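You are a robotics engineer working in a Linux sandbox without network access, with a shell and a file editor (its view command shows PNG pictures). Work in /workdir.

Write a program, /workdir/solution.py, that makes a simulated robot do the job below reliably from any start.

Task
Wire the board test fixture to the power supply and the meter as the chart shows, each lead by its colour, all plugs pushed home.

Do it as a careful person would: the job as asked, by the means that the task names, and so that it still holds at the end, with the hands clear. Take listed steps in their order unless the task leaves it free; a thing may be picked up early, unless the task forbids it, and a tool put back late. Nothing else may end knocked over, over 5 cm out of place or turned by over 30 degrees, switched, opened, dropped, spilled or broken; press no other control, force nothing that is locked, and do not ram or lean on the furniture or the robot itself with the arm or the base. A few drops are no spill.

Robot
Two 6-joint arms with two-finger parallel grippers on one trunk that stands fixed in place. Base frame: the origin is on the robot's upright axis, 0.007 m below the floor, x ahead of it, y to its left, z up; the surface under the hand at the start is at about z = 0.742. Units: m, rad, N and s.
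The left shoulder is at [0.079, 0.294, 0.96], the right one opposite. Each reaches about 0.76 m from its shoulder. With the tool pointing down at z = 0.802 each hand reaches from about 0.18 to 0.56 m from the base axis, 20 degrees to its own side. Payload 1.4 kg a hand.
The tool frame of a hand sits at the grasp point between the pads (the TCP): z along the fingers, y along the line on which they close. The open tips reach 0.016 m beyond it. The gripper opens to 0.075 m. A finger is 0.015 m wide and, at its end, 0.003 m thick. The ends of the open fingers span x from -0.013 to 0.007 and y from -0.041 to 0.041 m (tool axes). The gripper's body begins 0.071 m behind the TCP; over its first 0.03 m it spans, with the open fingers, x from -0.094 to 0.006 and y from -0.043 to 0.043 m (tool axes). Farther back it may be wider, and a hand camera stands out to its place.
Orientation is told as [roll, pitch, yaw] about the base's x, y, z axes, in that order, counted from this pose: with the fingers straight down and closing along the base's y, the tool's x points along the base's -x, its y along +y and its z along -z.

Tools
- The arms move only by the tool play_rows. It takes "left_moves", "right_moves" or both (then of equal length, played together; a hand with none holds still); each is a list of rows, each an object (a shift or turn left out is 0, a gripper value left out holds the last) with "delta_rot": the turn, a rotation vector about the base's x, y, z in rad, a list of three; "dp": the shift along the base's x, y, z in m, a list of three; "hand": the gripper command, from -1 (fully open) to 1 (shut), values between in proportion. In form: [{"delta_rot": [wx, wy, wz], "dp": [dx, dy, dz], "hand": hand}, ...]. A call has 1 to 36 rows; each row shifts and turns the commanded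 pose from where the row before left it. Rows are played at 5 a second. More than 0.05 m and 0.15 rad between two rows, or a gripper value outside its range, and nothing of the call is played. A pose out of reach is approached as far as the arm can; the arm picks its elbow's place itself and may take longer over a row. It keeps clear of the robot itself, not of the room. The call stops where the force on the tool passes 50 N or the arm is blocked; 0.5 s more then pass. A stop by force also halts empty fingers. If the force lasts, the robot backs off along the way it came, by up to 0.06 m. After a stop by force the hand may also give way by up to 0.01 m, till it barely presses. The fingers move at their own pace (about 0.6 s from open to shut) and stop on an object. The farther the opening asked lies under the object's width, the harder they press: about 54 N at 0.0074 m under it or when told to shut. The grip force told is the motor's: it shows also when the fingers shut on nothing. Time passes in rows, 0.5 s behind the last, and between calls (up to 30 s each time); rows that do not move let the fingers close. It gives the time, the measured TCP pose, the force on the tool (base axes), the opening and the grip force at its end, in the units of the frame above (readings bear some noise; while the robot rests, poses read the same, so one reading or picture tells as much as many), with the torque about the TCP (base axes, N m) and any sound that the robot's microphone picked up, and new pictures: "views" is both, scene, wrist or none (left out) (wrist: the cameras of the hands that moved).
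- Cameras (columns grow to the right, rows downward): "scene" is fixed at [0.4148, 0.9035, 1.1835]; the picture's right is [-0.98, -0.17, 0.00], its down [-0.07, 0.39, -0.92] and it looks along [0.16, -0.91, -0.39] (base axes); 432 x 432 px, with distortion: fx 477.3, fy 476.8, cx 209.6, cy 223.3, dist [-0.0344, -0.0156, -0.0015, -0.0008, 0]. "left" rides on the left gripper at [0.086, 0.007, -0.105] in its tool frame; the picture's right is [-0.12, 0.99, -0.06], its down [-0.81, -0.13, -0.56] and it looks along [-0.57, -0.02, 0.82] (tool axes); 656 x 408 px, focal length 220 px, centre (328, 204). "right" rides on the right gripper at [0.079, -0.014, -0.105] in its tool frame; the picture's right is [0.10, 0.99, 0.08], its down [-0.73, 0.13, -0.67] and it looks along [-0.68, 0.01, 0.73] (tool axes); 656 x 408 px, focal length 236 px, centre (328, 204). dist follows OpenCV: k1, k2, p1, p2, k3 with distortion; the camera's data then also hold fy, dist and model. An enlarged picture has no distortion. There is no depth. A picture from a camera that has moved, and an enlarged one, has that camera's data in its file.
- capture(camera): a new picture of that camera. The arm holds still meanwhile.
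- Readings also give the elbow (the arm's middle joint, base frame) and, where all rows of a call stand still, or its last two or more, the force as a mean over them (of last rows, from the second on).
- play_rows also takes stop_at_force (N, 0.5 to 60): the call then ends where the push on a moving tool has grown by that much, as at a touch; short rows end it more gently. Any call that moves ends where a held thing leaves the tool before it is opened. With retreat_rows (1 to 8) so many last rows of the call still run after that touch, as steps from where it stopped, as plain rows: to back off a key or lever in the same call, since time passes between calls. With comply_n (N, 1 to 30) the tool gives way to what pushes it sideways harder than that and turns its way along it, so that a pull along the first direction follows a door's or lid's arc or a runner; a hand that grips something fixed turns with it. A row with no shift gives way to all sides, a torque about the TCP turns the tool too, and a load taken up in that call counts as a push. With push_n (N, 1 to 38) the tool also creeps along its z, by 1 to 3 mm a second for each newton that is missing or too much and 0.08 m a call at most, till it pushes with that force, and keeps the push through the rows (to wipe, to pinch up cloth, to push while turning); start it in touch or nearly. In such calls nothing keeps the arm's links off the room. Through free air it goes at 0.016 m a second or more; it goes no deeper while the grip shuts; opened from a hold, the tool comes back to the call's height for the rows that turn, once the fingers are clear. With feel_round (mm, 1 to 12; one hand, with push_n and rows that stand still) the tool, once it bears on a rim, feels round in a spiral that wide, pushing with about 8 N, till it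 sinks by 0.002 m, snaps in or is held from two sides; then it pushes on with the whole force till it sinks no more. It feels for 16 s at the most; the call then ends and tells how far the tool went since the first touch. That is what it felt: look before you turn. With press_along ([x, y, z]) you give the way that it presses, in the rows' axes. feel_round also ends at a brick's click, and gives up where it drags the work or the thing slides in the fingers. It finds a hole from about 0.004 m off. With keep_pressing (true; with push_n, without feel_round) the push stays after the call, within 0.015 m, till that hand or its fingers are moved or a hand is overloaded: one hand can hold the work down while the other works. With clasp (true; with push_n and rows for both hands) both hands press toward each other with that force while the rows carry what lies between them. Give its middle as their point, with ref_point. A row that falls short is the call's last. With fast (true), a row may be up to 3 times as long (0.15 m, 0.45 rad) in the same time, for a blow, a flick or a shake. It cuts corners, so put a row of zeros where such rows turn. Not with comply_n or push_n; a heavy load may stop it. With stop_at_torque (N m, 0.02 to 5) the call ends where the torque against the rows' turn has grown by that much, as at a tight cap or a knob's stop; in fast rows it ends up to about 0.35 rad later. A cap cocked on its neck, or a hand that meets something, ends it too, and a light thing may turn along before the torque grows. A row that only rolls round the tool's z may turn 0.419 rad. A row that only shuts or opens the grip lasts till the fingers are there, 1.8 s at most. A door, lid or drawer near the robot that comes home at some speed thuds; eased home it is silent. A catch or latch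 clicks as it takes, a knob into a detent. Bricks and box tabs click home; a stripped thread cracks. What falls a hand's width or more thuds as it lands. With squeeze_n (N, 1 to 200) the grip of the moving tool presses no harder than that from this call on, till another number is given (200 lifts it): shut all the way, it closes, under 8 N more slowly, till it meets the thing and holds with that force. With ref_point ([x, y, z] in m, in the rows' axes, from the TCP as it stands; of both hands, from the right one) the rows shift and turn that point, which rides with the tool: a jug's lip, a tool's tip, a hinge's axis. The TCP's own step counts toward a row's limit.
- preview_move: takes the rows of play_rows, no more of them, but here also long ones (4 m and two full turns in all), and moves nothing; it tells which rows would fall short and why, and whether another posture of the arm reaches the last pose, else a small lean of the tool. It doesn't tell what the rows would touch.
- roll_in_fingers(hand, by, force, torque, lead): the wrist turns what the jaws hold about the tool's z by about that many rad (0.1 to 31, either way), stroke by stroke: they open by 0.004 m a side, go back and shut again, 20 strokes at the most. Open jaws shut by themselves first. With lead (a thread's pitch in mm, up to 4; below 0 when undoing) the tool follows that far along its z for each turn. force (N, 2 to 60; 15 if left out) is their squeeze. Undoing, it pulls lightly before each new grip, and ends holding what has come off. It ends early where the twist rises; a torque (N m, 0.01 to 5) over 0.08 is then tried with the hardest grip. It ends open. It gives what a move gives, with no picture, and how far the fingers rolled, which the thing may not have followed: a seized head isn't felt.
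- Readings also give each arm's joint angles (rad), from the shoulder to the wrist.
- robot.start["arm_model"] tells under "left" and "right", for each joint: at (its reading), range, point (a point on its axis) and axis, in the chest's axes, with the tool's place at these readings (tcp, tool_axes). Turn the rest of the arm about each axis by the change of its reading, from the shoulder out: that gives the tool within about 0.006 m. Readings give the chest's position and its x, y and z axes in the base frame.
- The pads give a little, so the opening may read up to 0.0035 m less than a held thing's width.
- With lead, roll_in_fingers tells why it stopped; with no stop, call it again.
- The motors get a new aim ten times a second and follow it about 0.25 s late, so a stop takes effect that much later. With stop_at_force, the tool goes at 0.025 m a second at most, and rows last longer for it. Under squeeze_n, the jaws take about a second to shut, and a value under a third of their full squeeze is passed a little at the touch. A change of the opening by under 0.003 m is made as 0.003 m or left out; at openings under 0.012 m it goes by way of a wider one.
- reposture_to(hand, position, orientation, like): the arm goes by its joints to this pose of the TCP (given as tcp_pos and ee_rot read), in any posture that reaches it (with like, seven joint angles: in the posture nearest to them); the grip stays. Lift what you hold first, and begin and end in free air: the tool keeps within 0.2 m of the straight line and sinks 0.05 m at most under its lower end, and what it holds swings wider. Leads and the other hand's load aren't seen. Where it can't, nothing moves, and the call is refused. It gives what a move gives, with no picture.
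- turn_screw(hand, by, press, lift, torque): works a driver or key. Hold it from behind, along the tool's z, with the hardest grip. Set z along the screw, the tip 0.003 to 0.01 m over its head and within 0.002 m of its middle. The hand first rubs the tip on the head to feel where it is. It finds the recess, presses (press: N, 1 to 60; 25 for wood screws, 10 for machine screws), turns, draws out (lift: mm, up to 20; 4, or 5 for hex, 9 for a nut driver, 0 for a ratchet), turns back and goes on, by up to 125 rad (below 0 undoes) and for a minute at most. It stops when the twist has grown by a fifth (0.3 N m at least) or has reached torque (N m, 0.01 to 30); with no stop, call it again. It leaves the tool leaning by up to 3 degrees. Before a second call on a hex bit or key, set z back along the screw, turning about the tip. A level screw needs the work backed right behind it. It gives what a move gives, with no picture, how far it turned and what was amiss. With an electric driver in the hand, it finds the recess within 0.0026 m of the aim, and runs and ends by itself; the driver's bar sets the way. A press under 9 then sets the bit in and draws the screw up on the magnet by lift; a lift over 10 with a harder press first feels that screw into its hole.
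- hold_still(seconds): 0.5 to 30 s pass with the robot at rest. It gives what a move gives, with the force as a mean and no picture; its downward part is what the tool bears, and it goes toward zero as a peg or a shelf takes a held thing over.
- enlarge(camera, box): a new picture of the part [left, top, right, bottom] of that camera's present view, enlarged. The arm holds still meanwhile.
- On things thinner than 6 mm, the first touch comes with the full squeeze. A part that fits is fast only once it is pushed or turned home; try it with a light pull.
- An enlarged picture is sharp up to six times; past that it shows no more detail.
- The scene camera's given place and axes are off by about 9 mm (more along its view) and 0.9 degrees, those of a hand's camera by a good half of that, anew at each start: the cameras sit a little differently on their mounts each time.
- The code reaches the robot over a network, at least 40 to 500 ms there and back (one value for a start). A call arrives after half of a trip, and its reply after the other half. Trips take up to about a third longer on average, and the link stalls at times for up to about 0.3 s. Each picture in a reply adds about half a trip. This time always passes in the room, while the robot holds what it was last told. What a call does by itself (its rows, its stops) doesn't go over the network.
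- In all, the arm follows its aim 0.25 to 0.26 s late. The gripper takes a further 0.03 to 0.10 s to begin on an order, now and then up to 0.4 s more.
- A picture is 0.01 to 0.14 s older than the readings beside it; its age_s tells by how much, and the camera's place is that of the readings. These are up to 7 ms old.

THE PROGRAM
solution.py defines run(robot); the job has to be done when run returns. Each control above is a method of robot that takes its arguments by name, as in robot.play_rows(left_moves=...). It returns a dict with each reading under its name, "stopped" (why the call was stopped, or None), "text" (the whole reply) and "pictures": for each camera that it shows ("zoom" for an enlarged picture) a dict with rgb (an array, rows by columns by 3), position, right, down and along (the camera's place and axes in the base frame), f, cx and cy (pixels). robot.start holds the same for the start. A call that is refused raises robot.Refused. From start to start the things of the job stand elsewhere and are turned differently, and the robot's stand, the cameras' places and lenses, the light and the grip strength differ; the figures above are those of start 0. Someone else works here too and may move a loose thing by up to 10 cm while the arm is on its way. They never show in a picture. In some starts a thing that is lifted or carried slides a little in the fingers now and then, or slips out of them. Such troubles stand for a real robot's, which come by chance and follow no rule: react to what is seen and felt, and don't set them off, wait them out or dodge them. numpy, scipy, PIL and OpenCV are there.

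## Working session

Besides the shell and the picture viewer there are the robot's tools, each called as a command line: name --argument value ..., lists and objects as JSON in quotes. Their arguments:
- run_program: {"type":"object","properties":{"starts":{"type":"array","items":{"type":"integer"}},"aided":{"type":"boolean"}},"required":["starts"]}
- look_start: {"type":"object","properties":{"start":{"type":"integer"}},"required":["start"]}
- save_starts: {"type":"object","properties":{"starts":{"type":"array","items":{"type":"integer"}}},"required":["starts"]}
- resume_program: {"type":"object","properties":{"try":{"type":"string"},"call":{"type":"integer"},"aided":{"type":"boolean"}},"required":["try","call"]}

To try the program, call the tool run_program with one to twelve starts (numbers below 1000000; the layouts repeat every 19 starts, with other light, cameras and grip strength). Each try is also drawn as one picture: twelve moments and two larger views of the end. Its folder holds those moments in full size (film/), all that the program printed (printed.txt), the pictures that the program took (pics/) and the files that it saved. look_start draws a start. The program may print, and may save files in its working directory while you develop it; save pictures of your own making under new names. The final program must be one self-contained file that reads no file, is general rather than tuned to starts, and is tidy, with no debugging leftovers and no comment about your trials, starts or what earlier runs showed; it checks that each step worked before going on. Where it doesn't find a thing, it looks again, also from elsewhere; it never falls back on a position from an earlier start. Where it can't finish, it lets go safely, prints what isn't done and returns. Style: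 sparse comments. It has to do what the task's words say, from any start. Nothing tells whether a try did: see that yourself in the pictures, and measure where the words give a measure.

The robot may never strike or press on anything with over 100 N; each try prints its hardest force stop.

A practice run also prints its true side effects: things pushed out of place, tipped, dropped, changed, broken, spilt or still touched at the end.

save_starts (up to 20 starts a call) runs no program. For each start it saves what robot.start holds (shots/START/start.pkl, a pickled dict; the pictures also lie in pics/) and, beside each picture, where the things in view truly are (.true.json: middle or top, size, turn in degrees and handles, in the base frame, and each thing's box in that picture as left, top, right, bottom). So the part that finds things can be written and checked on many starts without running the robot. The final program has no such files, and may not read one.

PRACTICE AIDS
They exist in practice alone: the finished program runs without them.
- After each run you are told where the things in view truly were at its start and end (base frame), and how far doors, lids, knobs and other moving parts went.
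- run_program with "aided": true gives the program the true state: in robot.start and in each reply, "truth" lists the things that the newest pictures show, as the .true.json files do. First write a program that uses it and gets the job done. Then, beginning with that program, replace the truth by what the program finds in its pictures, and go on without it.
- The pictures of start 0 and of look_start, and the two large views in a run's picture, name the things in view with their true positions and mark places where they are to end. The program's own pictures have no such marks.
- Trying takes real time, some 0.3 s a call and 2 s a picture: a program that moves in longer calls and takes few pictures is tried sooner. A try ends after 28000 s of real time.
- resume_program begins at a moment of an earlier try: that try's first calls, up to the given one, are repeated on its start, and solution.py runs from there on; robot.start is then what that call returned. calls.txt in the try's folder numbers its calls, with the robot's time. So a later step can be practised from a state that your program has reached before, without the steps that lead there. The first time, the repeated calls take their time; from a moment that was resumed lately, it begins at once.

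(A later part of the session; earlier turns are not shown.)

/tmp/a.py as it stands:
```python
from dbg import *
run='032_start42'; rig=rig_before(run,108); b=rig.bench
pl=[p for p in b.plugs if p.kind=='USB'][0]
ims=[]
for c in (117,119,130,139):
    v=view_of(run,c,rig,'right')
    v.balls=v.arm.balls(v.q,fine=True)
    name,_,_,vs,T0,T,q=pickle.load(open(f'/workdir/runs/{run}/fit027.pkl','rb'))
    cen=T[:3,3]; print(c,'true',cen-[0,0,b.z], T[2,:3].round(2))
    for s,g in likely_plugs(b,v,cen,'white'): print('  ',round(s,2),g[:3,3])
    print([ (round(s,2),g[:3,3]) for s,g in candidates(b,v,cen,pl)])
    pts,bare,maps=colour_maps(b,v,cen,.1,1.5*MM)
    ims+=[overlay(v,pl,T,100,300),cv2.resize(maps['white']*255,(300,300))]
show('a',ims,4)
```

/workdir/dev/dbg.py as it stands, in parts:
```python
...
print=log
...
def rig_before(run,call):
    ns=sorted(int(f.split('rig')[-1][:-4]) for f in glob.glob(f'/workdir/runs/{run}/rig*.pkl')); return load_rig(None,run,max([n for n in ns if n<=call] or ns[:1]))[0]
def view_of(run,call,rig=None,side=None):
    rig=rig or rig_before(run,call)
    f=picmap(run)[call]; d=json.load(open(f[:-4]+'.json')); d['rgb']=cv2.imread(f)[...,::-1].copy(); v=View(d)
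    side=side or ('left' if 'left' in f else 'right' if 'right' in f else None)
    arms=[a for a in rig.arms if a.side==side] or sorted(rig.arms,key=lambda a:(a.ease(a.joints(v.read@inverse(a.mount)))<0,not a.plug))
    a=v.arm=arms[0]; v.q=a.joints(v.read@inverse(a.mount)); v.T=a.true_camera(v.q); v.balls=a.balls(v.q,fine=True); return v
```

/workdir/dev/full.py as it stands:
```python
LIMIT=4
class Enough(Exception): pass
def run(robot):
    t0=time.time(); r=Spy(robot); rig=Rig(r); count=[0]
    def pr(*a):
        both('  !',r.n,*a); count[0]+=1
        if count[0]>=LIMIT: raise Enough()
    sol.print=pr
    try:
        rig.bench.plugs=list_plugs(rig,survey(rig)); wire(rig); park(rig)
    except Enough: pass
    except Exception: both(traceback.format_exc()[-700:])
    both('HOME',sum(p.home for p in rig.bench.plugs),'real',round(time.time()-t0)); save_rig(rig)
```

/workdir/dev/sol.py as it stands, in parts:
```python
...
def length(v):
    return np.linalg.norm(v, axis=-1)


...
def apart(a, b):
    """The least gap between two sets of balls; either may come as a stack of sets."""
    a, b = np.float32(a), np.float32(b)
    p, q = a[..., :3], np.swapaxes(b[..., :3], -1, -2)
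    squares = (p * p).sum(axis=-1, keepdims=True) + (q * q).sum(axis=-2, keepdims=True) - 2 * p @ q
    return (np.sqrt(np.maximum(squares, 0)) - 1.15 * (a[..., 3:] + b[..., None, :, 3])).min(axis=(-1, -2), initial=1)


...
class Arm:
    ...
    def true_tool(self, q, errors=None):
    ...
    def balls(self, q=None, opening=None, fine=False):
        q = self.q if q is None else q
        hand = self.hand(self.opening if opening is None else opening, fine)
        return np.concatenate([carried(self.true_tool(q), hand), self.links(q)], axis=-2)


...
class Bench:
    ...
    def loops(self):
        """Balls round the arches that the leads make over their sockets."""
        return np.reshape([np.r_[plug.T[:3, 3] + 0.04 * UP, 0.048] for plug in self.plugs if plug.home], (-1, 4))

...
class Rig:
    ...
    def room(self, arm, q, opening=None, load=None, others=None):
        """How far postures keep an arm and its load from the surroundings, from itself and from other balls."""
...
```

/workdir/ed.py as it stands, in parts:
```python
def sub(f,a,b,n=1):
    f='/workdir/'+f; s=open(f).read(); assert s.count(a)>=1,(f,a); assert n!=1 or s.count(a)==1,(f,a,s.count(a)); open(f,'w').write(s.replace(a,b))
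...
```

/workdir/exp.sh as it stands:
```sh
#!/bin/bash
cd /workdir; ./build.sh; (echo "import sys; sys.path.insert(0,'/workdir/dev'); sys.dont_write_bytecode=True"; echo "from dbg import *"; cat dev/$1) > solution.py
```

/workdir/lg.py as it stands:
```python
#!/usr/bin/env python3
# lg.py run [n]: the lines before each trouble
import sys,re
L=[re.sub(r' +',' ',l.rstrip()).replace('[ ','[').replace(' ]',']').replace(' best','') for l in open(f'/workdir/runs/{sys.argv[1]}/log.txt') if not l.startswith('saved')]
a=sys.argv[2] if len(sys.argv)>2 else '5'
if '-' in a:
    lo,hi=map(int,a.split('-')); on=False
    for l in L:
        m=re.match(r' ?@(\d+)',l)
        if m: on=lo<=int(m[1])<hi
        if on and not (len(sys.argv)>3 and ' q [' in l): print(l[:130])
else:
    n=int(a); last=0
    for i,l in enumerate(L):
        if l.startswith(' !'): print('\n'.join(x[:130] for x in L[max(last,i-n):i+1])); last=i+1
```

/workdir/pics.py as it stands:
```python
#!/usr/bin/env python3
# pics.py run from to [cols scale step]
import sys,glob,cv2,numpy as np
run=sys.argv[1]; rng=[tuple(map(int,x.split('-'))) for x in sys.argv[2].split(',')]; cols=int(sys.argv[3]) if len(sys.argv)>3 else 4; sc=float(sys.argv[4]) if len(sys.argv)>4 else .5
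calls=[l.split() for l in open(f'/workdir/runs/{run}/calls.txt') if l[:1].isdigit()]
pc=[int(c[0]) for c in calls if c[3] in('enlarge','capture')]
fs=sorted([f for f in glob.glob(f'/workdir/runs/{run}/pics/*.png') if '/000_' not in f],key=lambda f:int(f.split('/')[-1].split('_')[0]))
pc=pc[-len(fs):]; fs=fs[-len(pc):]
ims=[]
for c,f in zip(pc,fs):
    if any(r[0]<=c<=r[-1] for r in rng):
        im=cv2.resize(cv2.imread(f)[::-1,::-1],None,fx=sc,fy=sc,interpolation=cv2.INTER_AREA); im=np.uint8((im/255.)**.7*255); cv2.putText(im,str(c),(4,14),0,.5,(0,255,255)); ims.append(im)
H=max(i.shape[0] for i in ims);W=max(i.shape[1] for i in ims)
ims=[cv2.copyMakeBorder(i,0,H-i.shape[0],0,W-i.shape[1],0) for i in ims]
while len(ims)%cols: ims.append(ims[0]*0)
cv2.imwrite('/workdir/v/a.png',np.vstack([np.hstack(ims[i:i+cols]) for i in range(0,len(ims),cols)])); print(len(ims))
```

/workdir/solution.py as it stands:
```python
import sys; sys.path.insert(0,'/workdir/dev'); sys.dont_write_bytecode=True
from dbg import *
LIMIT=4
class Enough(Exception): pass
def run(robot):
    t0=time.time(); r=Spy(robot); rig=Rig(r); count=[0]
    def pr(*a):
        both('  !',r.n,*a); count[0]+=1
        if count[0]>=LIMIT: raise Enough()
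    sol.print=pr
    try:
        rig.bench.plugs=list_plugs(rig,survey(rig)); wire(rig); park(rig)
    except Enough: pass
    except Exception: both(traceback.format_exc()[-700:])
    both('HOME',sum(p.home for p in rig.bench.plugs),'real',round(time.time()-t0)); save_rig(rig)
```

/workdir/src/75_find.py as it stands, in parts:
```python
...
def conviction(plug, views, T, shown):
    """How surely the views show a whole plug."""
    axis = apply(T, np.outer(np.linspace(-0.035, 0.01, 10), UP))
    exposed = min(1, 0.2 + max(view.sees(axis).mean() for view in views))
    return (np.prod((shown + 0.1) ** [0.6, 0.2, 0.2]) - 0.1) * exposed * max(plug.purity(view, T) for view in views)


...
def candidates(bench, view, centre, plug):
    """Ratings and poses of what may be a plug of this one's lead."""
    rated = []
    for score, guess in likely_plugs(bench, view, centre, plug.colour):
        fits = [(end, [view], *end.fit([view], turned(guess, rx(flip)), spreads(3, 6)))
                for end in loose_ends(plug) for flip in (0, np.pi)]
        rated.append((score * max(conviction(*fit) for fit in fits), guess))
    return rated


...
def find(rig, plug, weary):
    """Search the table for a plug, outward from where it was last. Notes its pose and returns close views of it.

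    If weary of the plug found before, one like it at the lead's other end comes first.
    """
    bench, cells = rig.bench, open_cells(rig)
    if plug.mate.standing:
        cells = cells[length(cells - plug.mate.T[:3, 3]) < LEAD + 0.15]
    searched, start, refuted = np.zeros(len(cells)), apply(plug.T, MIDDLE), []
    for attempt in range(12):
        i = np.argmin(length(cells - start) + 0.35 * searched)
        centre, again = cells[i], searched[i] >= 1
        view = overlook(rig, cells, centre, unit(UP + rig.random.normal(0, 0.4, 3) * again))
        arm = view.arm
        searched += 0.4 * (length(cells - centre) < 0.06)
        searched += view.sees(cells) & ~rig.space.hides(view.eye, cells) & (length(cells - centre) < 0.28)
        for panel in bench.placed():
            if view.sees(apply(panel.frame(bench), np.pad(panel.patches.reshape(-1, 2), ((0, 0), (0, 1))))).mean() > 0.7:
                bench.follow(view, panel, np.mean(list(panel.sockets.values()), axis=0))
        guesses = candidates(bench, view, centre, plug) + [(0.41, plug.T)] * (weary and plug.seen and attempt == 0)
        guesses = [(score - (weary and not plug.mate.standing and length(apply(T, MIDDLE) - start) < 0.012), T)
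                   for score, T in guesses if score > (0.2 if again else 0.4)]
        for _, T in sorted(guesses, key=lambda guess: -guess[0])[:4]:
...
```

View /workdir/v/a.png

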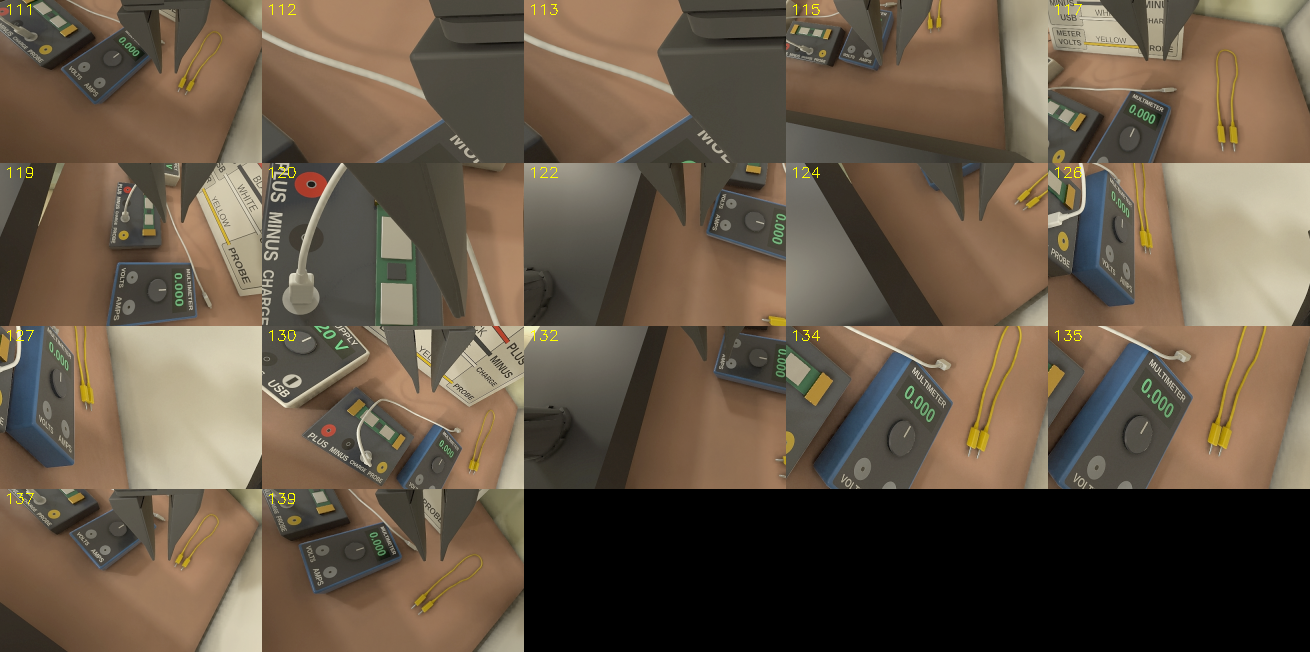

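```bash
cd /workdir/dev; echo $PYTHONPATH; python3 - < /tmp/a.py
```

```text
117 true [ 0.4844 -0.2054  0.0093] [ 0.41  0.78 -0.47]
   1.15 [ 0.4869 -0.2072  0.738 ]
   0.9 [ 0.4234 -0.1958  0.7793]
   0.89 [ 0.4751 -0.1738  0.738 ]
   0.87 [ 0.4899 -0.2161  0.738 ]
   0.87 [ 0.5775 -0.2017  0.7379]
   0.85 [ 0.5761 -0.1569  0.7379]
   0.84 [ 0.57   -0.1523  0.7379]
   0.83 [ 0.4291 -0.1599  0.78  ]
[(np.float64(0.23), array([ 0.4869, -0.2072,  0.738 ])), (np.float64(0.31), array([ 0.4234, -0.1958,  0.7793])), (np.float64(0.19), array([ 0.4751, -0.1738,  0.738 ])), (np.float64(0.18), array([ 0.4899, -0.2161,  0.738 ])), (np.float64(0.31), array([ 0.5775, -0.2017,  0.7379])), (np.float64(0.25), array([ 0.5761, -0.1569,  0.7379])), (np.float64(0.32), array([ 0.57  , -0.1523,  0.7379])), (np.float64(0.3), array([ 0.4291, -0.1599,  0.78  ]))]
119 true [ 0.4844 -0.2054  0.0093] [ 0.41  0.78 -0.47]
   1.12 [ 0.4898 -0.2099  0.738 ]
   0.92 [ 0.2848 -0.0514  0.7678]
   0.89 [0.2966 0.0654 0.7681]
   0.88 [ 0.585  -0.212   0.7379]
   0.85 [ 0.5789 -0.2074  0.7378]
   0.84 [ 0.4928 -0.2189  0.7379]
   0.83 [ 0.4868 -0.2009  0.738 ]
   0.76 [0.2966 0.0288 0.7677]
[(np.float64(0.2), array([ 0.4898, -0.2099,  0.738 ])), (np.float64(0.28), array([ 0.2848, -0.0514,  0.7678])), (np.float64(0.27), array([0.2966, 0.0654, 0.7681])), (np.float64(0.27), array([ 0.585 , -0.212 ,  0.7379])), (np.float64(0.32), array([ 0.5789, -0.2074,  0.7378])), (np.float64(0.17), array([ 0.4928, -0.2189,  0.7379])), (np.float64(0.27), array([ 0.4868, -0.2009,  0.738 ])), (np.float64(0.27), array([0.2966, 0.0288, 0.7677]))]
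130 true [ 0.4844 -0.2054  0.0093] [ 0.41  0.78 -0.47]
[]bash:  6664 Segmentation fault         python3 - < /tmp/a.py
```

View /workdir/v/a.png

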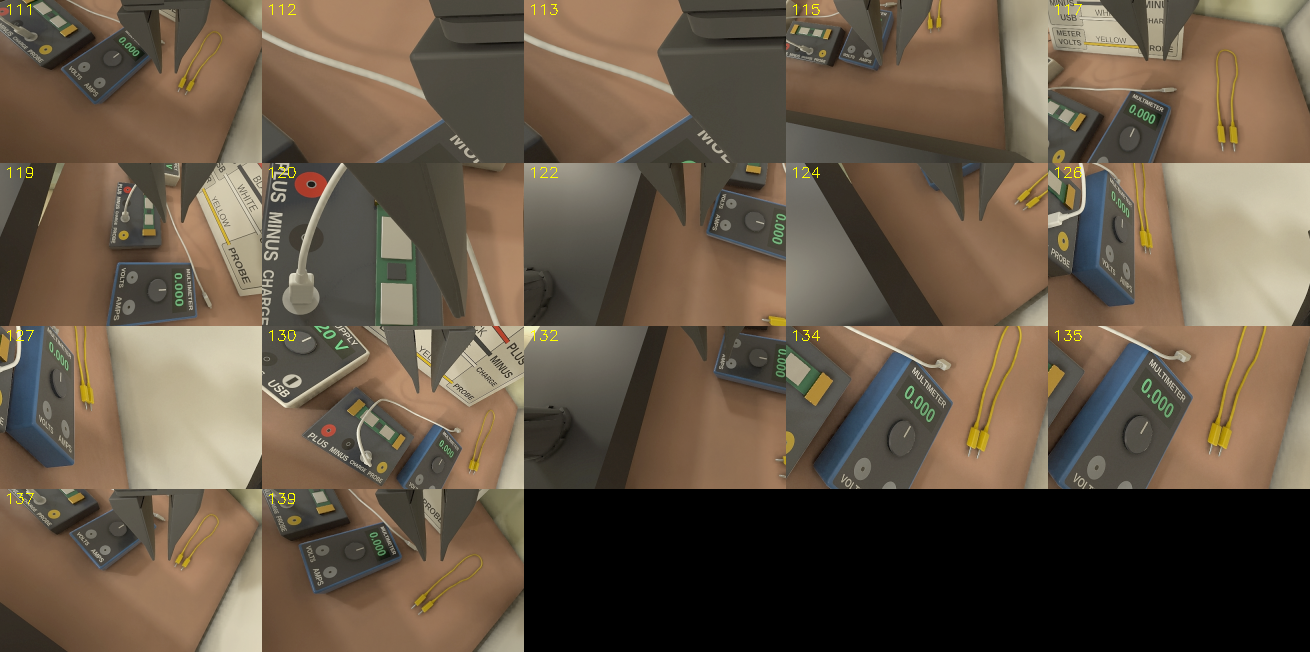

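```bash
cd /workdir; cat > /tmp/p.py <<'E'
from ed import *
f='src/75_find.py'
sub(f,"rated.append((score * max(conviction(*fit) for fit in fits), guess))","rated.append((score * max(conviction(*fit) for fit in fits) + 2 * max(score - 1, 0), guess))")
sub(f,"""    for attempt in range(12):
        i = np.argmin(length(cells - start) + 0.35 * searched)
""","""    odds, around = np.exp(-length(cells - start) / 0.08) + 0.02, length(cells[:, None] - cells) < 0.09
    for attempt in range(12):
        i = np.argmax(around @ (odds * 0.12 ** searched))
""")
sub(f,"searched += 0.4 * (length(cells - centre) < 0.06)","searched += 0.4 * around[i]")
E
cat ed.py; python3 /tmp/p.py; sed -i 's/^LIMIT=4/LIMIT=8/' dev/full.py; ./exp.sh full.py
```

```text
def sub(f,a,b,n=1):
    f='/workdir/'+f; s=open(f).read(); assert s.count(a)>=1,(f,a); assert n!=1 or s.count(a)==1,(f,a,s.count(a)); open(f,'w').write(s.replace(a,b))
def cut(f,a,b,new):
    """replace from the start of a up to the start of b (None: end)"""
    f='/workdir/'+f; s=open(f).read(); i=s.index(a); j=len(s) if b is None else s.index(b,i+1); open(f,'w').write(s[:i]+new+s[j:])
```

run_program --starts '[38,39,40,60]'

```text
start 38: the program ran to its end; ended at 1973 s after 900 calls; force stops 1, the hardest at 50 N; side effects: none; picture: runs/033_start38/film.png
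truly, at the start (base frame, m): red test lead middle [0.564, 0.361, 0.746]; red plug middle [0.451, 0.422, 0.748], turned 47.0 degrees; red plug middle [0.47, 0.461, 0.747], turned 56.0 degrees; black test lead middle [0.557, 0.378, 0.745]; black plug middle [0.448, 0.303, 0.747], turned 111.0 degrees; black plug middle [0.43, 0.343, 0.747], turned 114.0 degrees; white test lead middle [0.592, -0.203, 0.759]; white plug middle [0.505, -0.281, 0.746], turned 145.0 degrees; white plug middle [0.495, -0.268, 0.748], turned 144.0 degrees; yellow test lead middle [0.566, -0.322, 0.745]; yellow plug middle [0.497, -0.434, 0.747], turned 130.0 degrees; yellow plug middle [0.473, -0.411, 0.747], turned 153.0 degrees; bench meter middle [0.517, -0.15, 0.765], turned -102.0 degrees; board test fixture middle [0.526, 0.024, 0.761], turned -93.0 degrees; bench power supply middle [0.573, 0.218, 0.769], turned -86.0 degrees
truly, at the end (base frame, m): red test lead middle [0.513, 0.175, 0.828]; red plug middle [0.524, 0.256, 0.804], turned 170.0 degrees; red plug middle [0.5, 0.087, 0.785], turned 67.0 degrees; black test lead middle [0.477, 0.159, 0.807]; black plug middle [0.526, 0.215, 0.804], turned -8.0 degrees; black plug middle [0.498, 0.046, 0.784], turned 128.0 degrees; white test lead middle [0.543, 0.064, 0.804]; white plug middle [0.53, 0.174, 0.806], turned -177.0 degrees; white plug middle [0.495, 0.005, 0.788], turned -1.0 degrees; yellow test lead middle [0.472, -0.115, 0.801]; yellow plug middle [0.434, -0.127, 0.796], turned -32.0 degrees; yellow plug middle [0.493, -0.035, 0.785], turned 115.0 degrees; bench meter middle [0.478, -0.159, 0.765], turned -101.0 degrees; board test fixture middle [0.526, 0.024, 0.761], turned -93.0 degrees; bench power supply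 middle [0.573, 0.218, 0.769], turned -86.0 degrees
@45 t119 w>fCHARGE
  ! 153 white lead to fixture CHARGE: the plug did not go in
@153 t353 w>fCHARGE
  ! 171 white lead to fixture CHARGE: the plug is no longer where it was
@171 t401 w>fCHARGE
@269 t622 w>sUSB
@372 t832 b>sMINUS
@437 t972 b>fMINUS
@497 t1100 r>sPLUS
@595 t1301 r>fPLUS
@692 t1520 y>mVOLTS
@802 t1763 y>fPROBE
HOME 8 real 4189

start 39: the program ran to its end; ended at 1304 s after 551 calls; force stops 0; side effects: none; picture: runs/033_start39/film.png
truly, at the start (base frame, m): red test lead middle [0.644, 0.334, 0.733]; red plug middle [0.5, 0.32, 0.735], turned 105.0 degrees; red plug middle [0.542, 0.32, 0.734], turned 117.0 degrees; black test lead middle [0.507, 0.239, 0.731]; black plug middle [0.376, 0.256, 0.734], turned 73.0 degrees; black plug middle [0.389, 0.298, 0.734], turned 73.0 degrees; white test lead middle [0.392, -0.302, 0.731]; white plug middle [0.28, -0.309, 0.733], turned 111.0 degrees; white plug middle [0.265, -0.267, 0.732], turned 111.0 degrees; yellow test lead middle [0.411, -0.424, 0.731]; yellow plug middle [0.267, -0.43, 0.734], turned 65.0 degrees; yellow plug middle [0.316, -0.329, 0.734], turned 64.0 degrees; bench meter middle [0.412, -0.238, 0.751], turned -100.0 degrees; board test fixture middle [0.349, -0.057, 0.746], turned -96.0 degrees; wiring chart middle [0.652, -0.097, 0.86], turned -88.0 degrees; bench power supply middle [0.39, 0.12, 0.755], turned -88.0 degrees
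truly, at the end (base frame, m): red test lead middle [0.294, 0.09, 0.78]; red plug middle [0.344, 0.157, 0.788], turned -25.0 degrees; red plug middle [0.327, 0.004, 0.769], turned 83.0 degrees; black test lead middle [0.324, 0.078, 0.794]; black plug middle [0.323, -0.035, 0.77], turned -86.0 degrees; black plug middle [0.345, 0.118, 0.788], turned -22.0 degrees; white test lead middle [0.405, 0.013, 0.801]; white plug middle [0.347, 0.079, 0.79], turned -180.0 degrees; white plug middle [0.319, -0.073, 0.773], turned 177.0 degrees; yellow test lead middle [0.404, -0.173, 0.803]; yellow plug middle [0.315, -0.113, 0.769], turned 92.0 degrees; yellow plug middle [0.37, -0.209, 0.78], turned -179.0 degrees; bench meter middle [0.412, -0.238, 0.751], turned -100.0 degrees; board test fixture middle [0.349, -0.057, 0.746], turned -96.0 degrees; wiring chart middle [0.652, -0.097, 0.86], turned -88.0 degrees; bench power supply middle [0.39, 0.12, 0.755], turned -88.0 degrees
@48 t139 w>fCHARGE
@112 t301 w>sUSB
@176 t450 y>mVOLTS
@240 t598 y>fPROBE
@305 t745 b>sMINUS
@356 t863 b>fMINUS
@405 t977 r>sPLUS
@467 t1122 r>fPLUS
HOME 8 real 2404

start 40: the program ran to its end; ended at 1646 s after 807 calls; force stops 0; side effects: none; picture: runs/033_start40/film.png
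truly, at the start (base frame, m): red test lead middle [0.396, 0.285, 0.729]; red plug middle [0.313, 0.225, 0.732], turned 81.0 degrees; red plug middle [0.24, 0.277, 0.732], turned 95.0 degrees; black test lead middle [0.369, 0.161, 0.766]; black plug middle [0.258, 0.136, 0.732], turned 76.0 degrees; black plug middle [0.258, 0.202, 0.732], turned 84.0 degrees; white test lead middle [0.596, -0.276, 0.729]; white plug middle [0.481, -0.283, 0.731], turned 61.0 degrees; white plug middle [0.467, -0.227, 0.731], turned 101.0 degrees; yellow test lead middle [0.458, -0.437, 0.731]; yellow plug middle [0.346, -0.441, 0.732], turned 119.0 degrees; yellow plug middle [0.326, -0.462, 0.732], turned 83.0 degrees; bench meter middle [0.318, -0.261, 0.75], turned -101.0 degrees; board test fixture middle [0.365, -0.07, 0.745], turned -84.0 degrees; bench power supply middle [0.397, 0.119, 0.754], turned -88.0 degrees; wiring chart middle [0.647, -0.037, 0.85], turned -91.0 degrees
truly, at the end (base frame, m): red test lead middle [0.386, 0.098, 0.815]; red plug middle [0.35, 0.157, 0.788], turned 50.0 degrees; red plug middle [0.33, -0.013, 0.769], turned 161.0 degrees; black test lead middle [0.344, 0.081, 0.773]; black plug middle [0.334, -0.053, 0.769], turned -54.0 degrees; black plug middle [0.256, 0.207, 0.735], turned 85.0 degrees; white test lead middle [0.301, 0.025, 0.768]; white plug middle [0.352, 0.076, 0.791], turned -176.0 degrees; white plug middle [0.338, -0.094, 0.773], turned -172.0 degrees; yellow test lead middle [0.32, -0.116, 0.781]; yellow plug middle [0.342, -0.134, 0.769], turned 134.0 degrees; yellow plug middle [0.256, -0.099, 0.806], turned 126.0 degrees; bench meter middle [0.273, -0.146, 0.768], turned -152.0 degrees; bench power supply middle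 [0.397, 0.118, 0.754], turned -88.0 degrees; board test fixture middle [0.365, -0.07, 0.745], turned -84.0 degrees; wiring chart middle [0.647, -0.037, 0.85], turned -91.0 degrees
@46 t106 w>fCHARGE
@130 t285 w>sUSB
@193 t410 r>sPLUS
@288 t588 r>fPLUS
@358 t721 y>mVOLTS
@440 t878 y>fPROBE
@490 t981 b>sMINUS
  ! 507 black lead to supply MINUS: the plug is no longer where it was
@507 t1020 b>sMINUS
  ! 518 black lead to supply MINUS: the plug is no longer where it was
@518 t1048 b>sMINUS
  ! 531 black lead to supply MINUS: the plug is no longer where it was
@531 t1080 b>sMINUS
  ! 541 black lead to supply MINUS: the plug is no longer where it was
@541 t1105 b>fMINUS
  ! 554 black lead to fixture MINUS: the plug is no longer where it was
@554 t1137 b>fMINUS
@685 t1383 y>mVOLTS
  ! 722 yellow lead to meter VOLTS: out of the left arm's reach
@722 t1458 y>mVOLTS
  ! 764 yellow lead to meter VOLTS: the other hand can't take the plug
@764 t1560 y>mVOLTS
  ! 807 yellow lead to meter VOLTS: could not find the plug
HOME 6 real 3150

start 60: the program ran to its end; ended at 1887 s after 966 calls; force stops 0; side effects: none; picture: runs/033_start60/film.png
truly, at the start (base frame, m): red test lead middle [0.5, 0.349, 0.743]; red plug middle [0.377, 0.301, 0.746], turned 69.0 degrees; red plug middle [0.393, 0.342, 0.746], turned 69.0 degrees; black test lead middle [0.684, 0.317, 0.743]; black plug middle [0.529, 0.28, 0.746], turned 88.0 degrees; black plug middle [0.589, 0.342, 0.746], turned 104.0 degrees; white test lead middle [0.464, -0.246, 0.765]; white plug middle [0.371, -0.329, 0.745], turned 119.0 degrees; white plug middle [0.351, -0.29, 0.744], turned 119.0 degrees; yellow test lead middle [0.568, -0.318, 0.743]; yellow plug middle [0.498, -0.437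, 0.746], turned 157.0 degrees; yellow plug middle [0.442, -0.36, 0.746], turned 126.0 degrees; bench meter middle [0.537, -0.18, 0.763], turned -83.0 degrees; bench power supply middle [0.543, 0.182, 0.767], turned -88.0 degrees; board test fixture middle [0.513, -0.011, 0.759], turned -97.0 degrees
truly, at the end (base frame, m): red test lead middle [0.481, 0.138, 0.811]; red plug middle [0.492, 0.052, 0.782], turned 153.0 degrees; red plug middle [0.496, 0.221, 0.801], turned -4.0 degrees; black test lead middle [0.428, 0.101, 0.787]; black plug middle [0.497, 0.181, 0.801], turned -29.0 degrees; black plug middle [0.487, 0.012, 0.782], turned 145.0 degrees; white test lead middle [0.463, 0.072, 0.787]; white plug middle [0.498, 0.141, 0.803], turned -177.0 degrees; white plug middle [0.482, -0.027, 0.786], turned -10.0 degrees; yellow test lead middle [0.433, -0.12, 0.799]; yellow plug middle [0.487, -0.164, 0.794], turned -173.0 degrees; yellow plug middle [0.477, -0.067, 0.782], turned -170.0 degrees; bench meter middle [0.537, -0.18, 0.763], turned -83.0 degrees; board test fixture middle [0.513, -0.011, 0.759], turned -97.0 degrees; bench power supply middle [0.543, 0.182, 0.767], turned -88.0 degrees
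@46 t106 w>fCHARGE
@110 t248 w>sUSB
@163 t350 b>sMINUS
@282 t563 b>fMINUS
@342 t696 r>sPLUS
@432 t862 r>fPLUS
  ! 484 red lead to fixture PLUS: out of the right arm's reach
@484 t948 r>fPLUS
  ! 644 red lead to fixture PLUS: the plug has slipped out of the fingers
@644 t1267 r>fPLUS
@722 t1423 y>mVOLTS
@804 t1580 y>fPROBE
  ! 830 yellow lead to fixture PROBE: the plug has slipped out of the fingers
@830 t1632 y>fPROBE
HOME 8 real 4524
```

View /workdir/runs/033_start40/film.png

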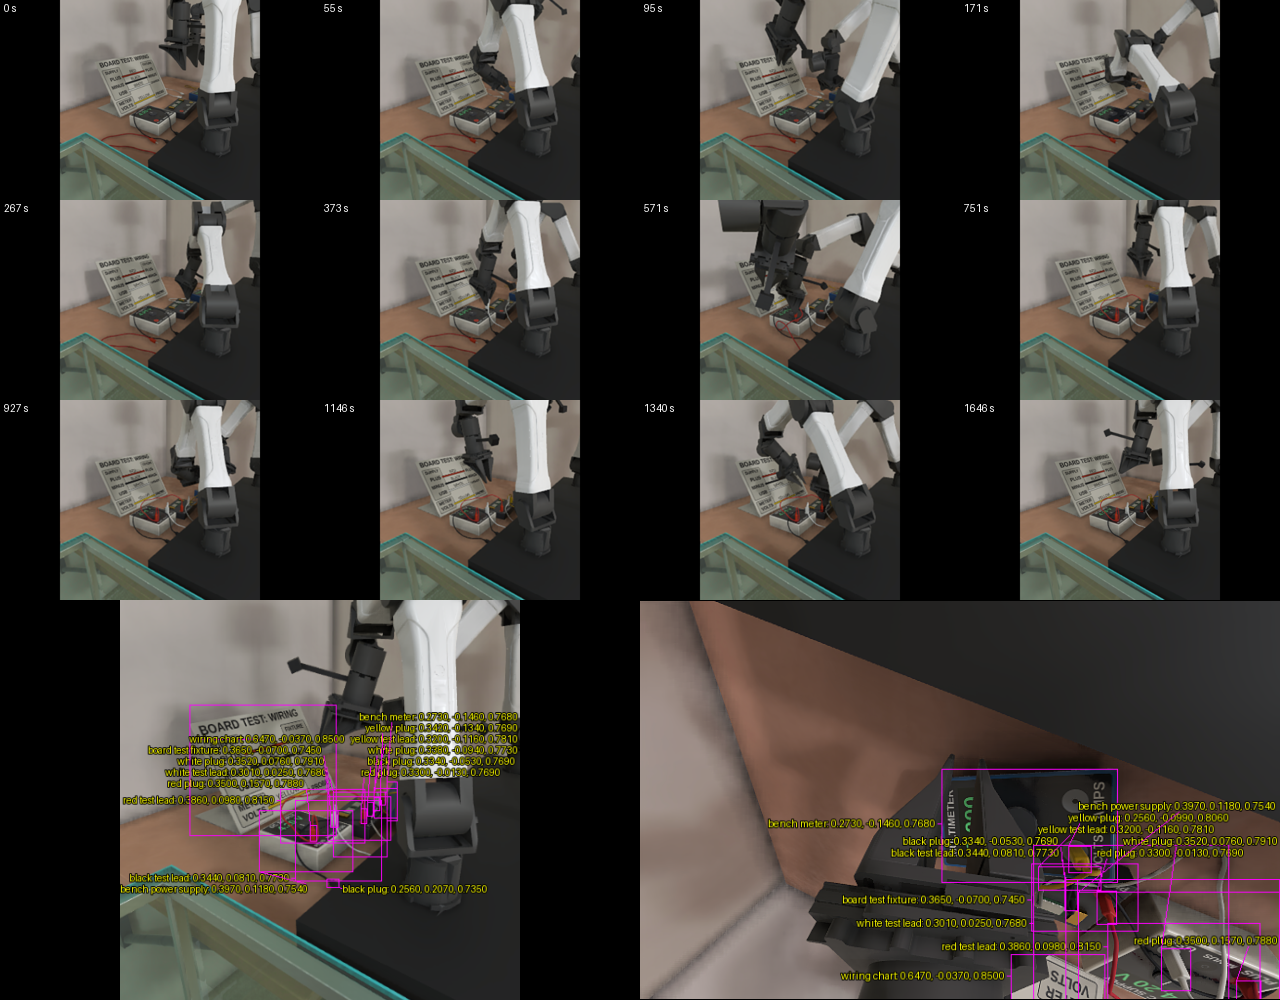

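```bash
cd /workdir; ./lg.py 033_start40 490-685 x | cut -c1-150; ./pics.py 033_start40 490-575 7 0.29
```

```text
@490 t981 b>sMINUS
 ! 507 black lead to supply MINUS: the plug is no longer where it was
@507 t1020 b>sMINUS
 ! 518 black lead to supply MINUS: the plug is no longer where it was
@518 t1048 b>sMINUS
 ! 531 black lead to supply MINUS: the plug is no longer where it was
@531 t1080 b>sMINUS
 ! 541 black lead to supply MINUS: the plug is no longer where it was
@541 t1105 b>fMINUS
 ! 554 black lead to fixture MINUS: the plug is no longer where it was
@554 t1137 b>fMINUS
 grip 9.9
 @570 right rear a-75 r180 p[-24.6 0.1 18.4] w 0.0096 cover 13.9
 take 9.6
 @583 left front a-131 r-90 p[-1.1 -0.2 9.6] w 0.0096 cover 9.5
 take 28.2
 @595 left front a-131 r-90 p[-1.2 -0.1 10.4] w 0.0096 cover 9.1
 take 28.5
 @607 left front a-130 r-90 p[-1.4 -0.1 10.6] w 0.0096 cover 9.1
 take 28.8
 @619 left front a-129 r-90 p[-2.1 -0.1 11.1] w 0.0096 cover 9.4
 take 9.6
 @633 right rear a15 r180 p[6.4 -0.2 29.9] w 0.0096 cover 13.6
 socket [-0.2 0.4] right 3.6
 socket [-1.4 -0.2] left 3.2
 socket [1.5 -0.3] left 3.1
 socket [-1.9 -0.2] left 3.8
 socket [-0.5 0.1] right 3.5
 hover [-0.4 -0.3 -1.] [-0.0003 -0.0006 -0.0021]
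 7 [-0. -0.6 6.8] [0.1 -0.3 1.8]
 12 [-0.3 0.3 11.1] [1.6 1. 10.7]
 # 657 ['heard: snap']
 17 [-0.7 -0.1 15.3] [1.9 1.7 16.3]
 socket [2.5 -7.4] right 1.0
 socket [-0.9 5.7] right 0.9
 socket [6.6 -7.5] right 1.1
 socket [10.2 -0.6] right 0.9
 socket [7.4 -3.9] right 0.9
 socket [1.2 -0.3] right 2.5
 socket [0.9 -0.6] right 3.4
 socket [0.6 -1.5] right 2.7
 socket [1. -1.] right 2.0
 socket [0.6 -0.3] right 2.4
 socket [-0.4 -1.4] left 3.0
 socket [0.1 0.5] left 4.5
35
```

View /workdir/v/a.png

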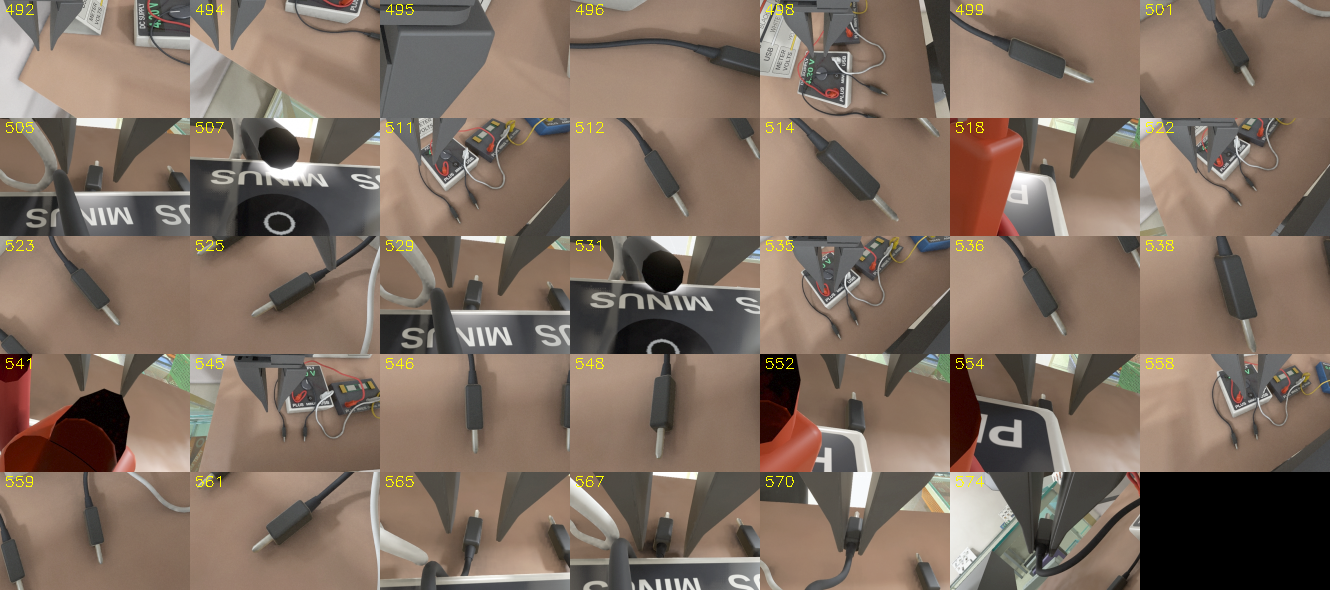

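```bash
cd /workdir; awk '$1>=566 && $1<=664 && $2=="play_rows" {$2=$3=$4=$5=$6=$7=$8=""; print}' runs/033_start40/times.txt | sed 's/_run_code>//; s/  */ /g' | paste - - ; ./pics.py 033_start40 545,558,575-672 7 0.29
```

```text
566 grasp>glide r 12 [-1 6 1 -1 -2 -2]	568 grasp>grip r 3 [ 0 5 4 -3 -2 -1]
569 withdraw>glide r* 8 [ -1 -20 -2 2 0 -3]	571 hand_over>travel r* 26 [-10 -12 1 7 -16 -4]
572 hand_over>glide r* 6 [-8 -4 -4 5 -8 -7]	573 hand_over>travel l 12 [ 0 15 15 -23 -6 8]
575 hand_over>glide l 16 [ 0 8 2 -4 -1 -9]	577 hand_over>glide l 12 [ 3 1 5 -10 1 4]
579 hand_over>glide l 6 [-1 -3 6 -7 -1 4]	580 hand_over>grip l 3 [ 0 -4 7 -10 -2 7]
581 hand_over>grip r 3 [ -7 -3 -7 9 -7 -10]	582 hand_over>glide r 7 [-10 -6 0 31 -2 -7]
584 hand_over>travel l* 12 [ -8 10 4 -6 -31 16]	585 hand_over>glide l* 6 [ 0 7 -6 -8 -21 4]
586 hand_over>travel r 10 [-18 -24 -7 -38 59 16]	588 hand_over>glide r 13 [ 0 -3 -25 -49 15 12]
590 hand_over>glide r 16 [ 24 -10 -19 -60 -5 14]	592 hand_over>glide r 9 [ 20 -1 -34 -55 -18 10]
593 hand_over>grip r 3 [ 20 -1 -34 -55 -18 10]	594 hand_over>glide r 9 [-10 0 11 41 -10 -20]
596 hand_over>travel l* 5 [ 10 8 8 -24 -14 17]	597 hand_over>glide l* 6 [ 0 0 -1 6 -5 -7]
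598 hand_over>travel r 3 [-11 -19 3 74 -11 -29]	600 hand_over>glide r 14 [ -8 3 14 32 -14 -13]
602 hand_over>glide r 11 [ 11 6 7 29 -25 -3]	604 hand_over>glide r 12 [ 15 6 7 41 -23 -6]
605 hand_over>grip r 3 [ 14 6 6 42 -25 -6]	606 hand_over>glide r 8 [ -5 -16 1 25 -7 -14]
608 hand_over>travel l* 3 [ -7 20 -12 18 -11 -26]	609 hand_over>glide l* 6 [-3 12 -3 -1 -8 -4]
610 hand_over>travel r 4 [ 6 -17 -6 37 -7 -12]	612 hand_over>glide r 14 [ 0 -5 4 24 -2 -6]
614 hand_over>glide r 13 [ 6 1 -1 -1 -19 2]	616 hand_over>glide r 8 [ 5 4 0 -5 -17 3]
617 hand_over>grip r 3 [ 5 5 1 -9 -18 4]	618 hand_over>glide r 8 [ -8 -7 -7 12 -6 -12]
620 hand_over>make_way>travel r 12 [ 3 -15 3 2 12 -5]	621 hand_over>travel l* 4 [ 0 -3 -2 5 9 -7]
622 hand_over>glide l* 6 [ 3 1 1 -9 4 0]	623 hand_over>travel r 11 [ -6 15 18 -21 -5 7]
625 hand_over>glide r 14 [-3 0 7 -8 -4 -2]	627 hand_over>glide r 16 [ 0 8 -4 -4 -10 1]
629 hand_over>glide r 8 [ 2 -4 -6 13 -6 0]	630 hand_over>grip r 3 [ 0 -4 -4 17 -4 -3]
631 hand_over>grip l 3 [ 2 3 1 -6 11 -1]	632 hand_over>glide l 13 [ 1 10 -3 0 8 1]
634 line_up>travel r* 19 [ -3 13 -12 18 19 0]	637 line_up>glide r* 17 [ 0 1 0 -4 10 5]
639 triangulate>face>travel l 18 [15 -8 -8 1 14 0]	641 triangulate>face>travel l 16 [ -2 20 -16 4 -12 -5]
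643 triangulate>face>travel l 12 [ 5 -6 18 -5 10 18]	645 poise>glide r* 10 [-1 10 -8 5 1 1]
647 poise>settle>glide r* 7 [ 2 7 -9 4 1 -1]	648 poise>settle>glide r* 6 [ 3 9 -5 -2 0 1]
649 poise>settle>glide r* 6 [ 2 12 -8 1 2 0]	650 poise>settle>glide r* 6 [ 0 10 0 -3 0 0]
651 poise>settle>glide r* 6 [ 2 7 -1 0 2 0]	652 poise>settle>glide r* 6 [ 0 6 -2 0 0 -6]
653 poise>settle>glide r* 6 [ 0 3 0 0 3 -3]	654 drive_home>push>press r* 6 [ 1 15 10 -2 1 0]
655 drive_home>push>press r* 5 [-1 26 15 15 0 0]	656 drive_home>push>press r* 5 [ 1 50 27 17 -2 2]
657 drive_home>push>press r* 5 [ 1 74 36 23 -2 3]	658 drive_home>push>press r* 6 [ 2 7 -8 13 4 2]
659 drive_home>grip r 3 [ 2 8 -10 14 3 0]	660 drive_home>withdraw>glide r 11 [ 1 2 -13 9 2 3]
661 let_go>withdraw>glide r 9 [ 1 4 -14 8 3 2]	662 examine>face>travel r 6 [26 3 4 -5 9 33]
664 examine>face>travel r 8 [ -5 5 7 -10 -2 -9]	
35
```

View /workdir/v/a.png

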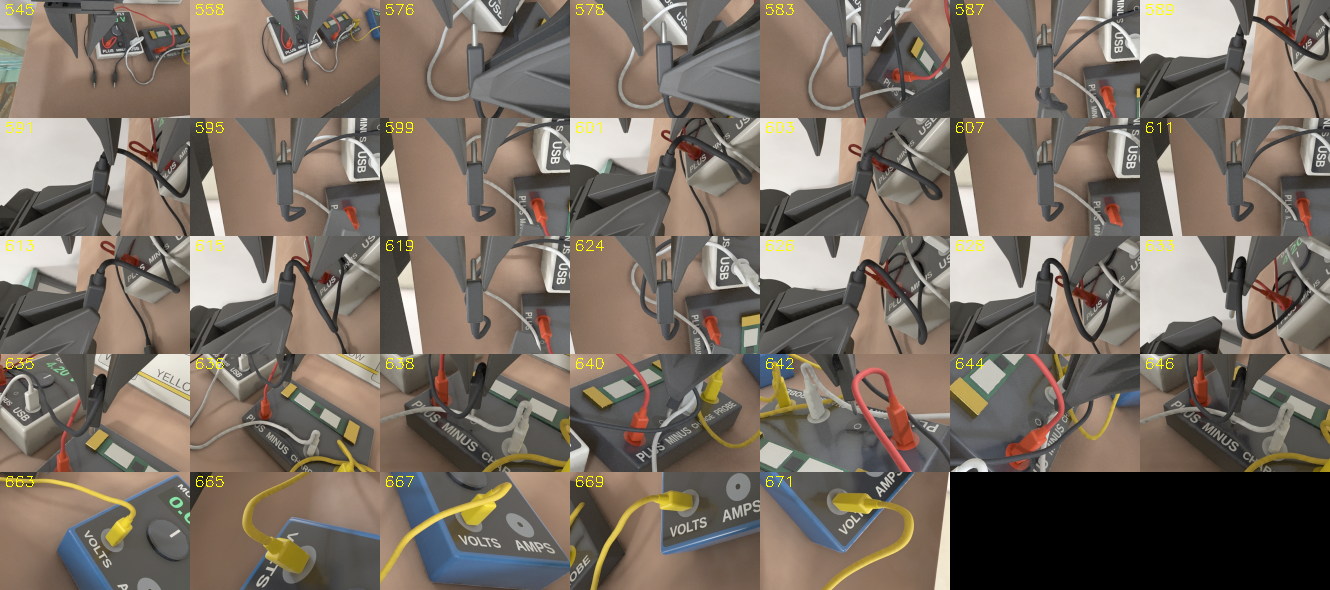

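```bash
cd /workdir/dev; cat > /tmp/a.py <<'E'
from dbg import *
run='033_start40'; rig=rig_before(run,583); b=rig.bench
print({n:p.place for n,p in b.panels.items()}, b.z)
print(b.loops())
for c in (574,589,591,601,613,626):
    v=view_of(run,c,rig,'right'); a=v.arm
    B=a.balls(v.q,0.03)
    print(c,'tool',a.true_tool(v.q)[:3,3],'cam',B[0,:3],'q',v.q.round(2),'room',rig.room(a,v.q,.03).round(3),'loops',apart(B,b.loops()).round(3),'lowest',B[np.argmin(B[:,2]-B[:,3])])
E
python3 - < /tmp/a.py; cd ..;  ./pics.py 033_start40 486-489,511,535,558,663,669,671 3 0.66
```

```text
{'supply': array([ 0.4176,  0.1186, -1.5408]), 'fixture': array([ 0.3838, -0.0706, -1.4738]), 'meter': array([ 0.3373, -0.2613, -1.7588])} 0.7281406076195901
[[ 0.3575 -0.0935  0.7986  0.048 ]
 [ 0.3722  0.0766  0.8179  0.048 ]
 [ 0.3698  0.1577  0.8179  0.048 ]
 [ 0.3497 -0.0128  0.7986  0.048 ]
 [ 0.2936 -0.2303  0.8101  0.048 ]
 [ 0.3614 -0.1339  0.7986  0.048 ]]
574 tool [0.2642 0.0892 0.8646] cam [ 0.2532 -0.0638  0.887 ] q [0.78 0.65 1.76 0.34 0.57 0.12] room 0.02 loops 0.004 lowest [0.2638 0.0937 0.8427 0.0016]
589 tool [0.2756 0.0769 0.8663] cam [ 0.1544 -0.0073  0.9135] q [ 0.82  0.42  2.49 -0.81  1.14  1.36] room 0.027 loops -0.001 lowest [0.2812 0.0811 0.8449 0.0016]
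591 tool [0.2762 0.0884 0.8545] cam [0.1519 0.0046 0.8939] q [ 0.85  0.55  2.5  -1.03  1.17  1.42] room 0.023 loops -0.019 lowest [0.2821 0.094  0.8336 0.0016]
601 tool [0.2922 0.079  0.8792] cam [ 0.1699 -0.01    0.9132] q [ 0.79  0.42  2.46 -0.82  1.1   1.29] room 0.027 loops 0.012 lowest [0.2908 0.0861 0.858  0.0016]
613 tool [0.2904 0.0859 0.8831] cam [ 0.1739 -0.0018  0.9355] q [ 0.8   0.38  2.36 -0.58  1.08  1.31] room 0.029 loops 0.016 lowest [0.2954 0.0897 0.8615 0.0016]
626 tool [0.3    0.0723 0.8711] cam [ 0.175  -0.0148  0.8996] q [ 0.78  0.42  2.46 -0.8   1.14  1.2 ] room 0.027 loops 0.01 lowest [0.3003 0.0785 0.8495 0.0016]
6
```

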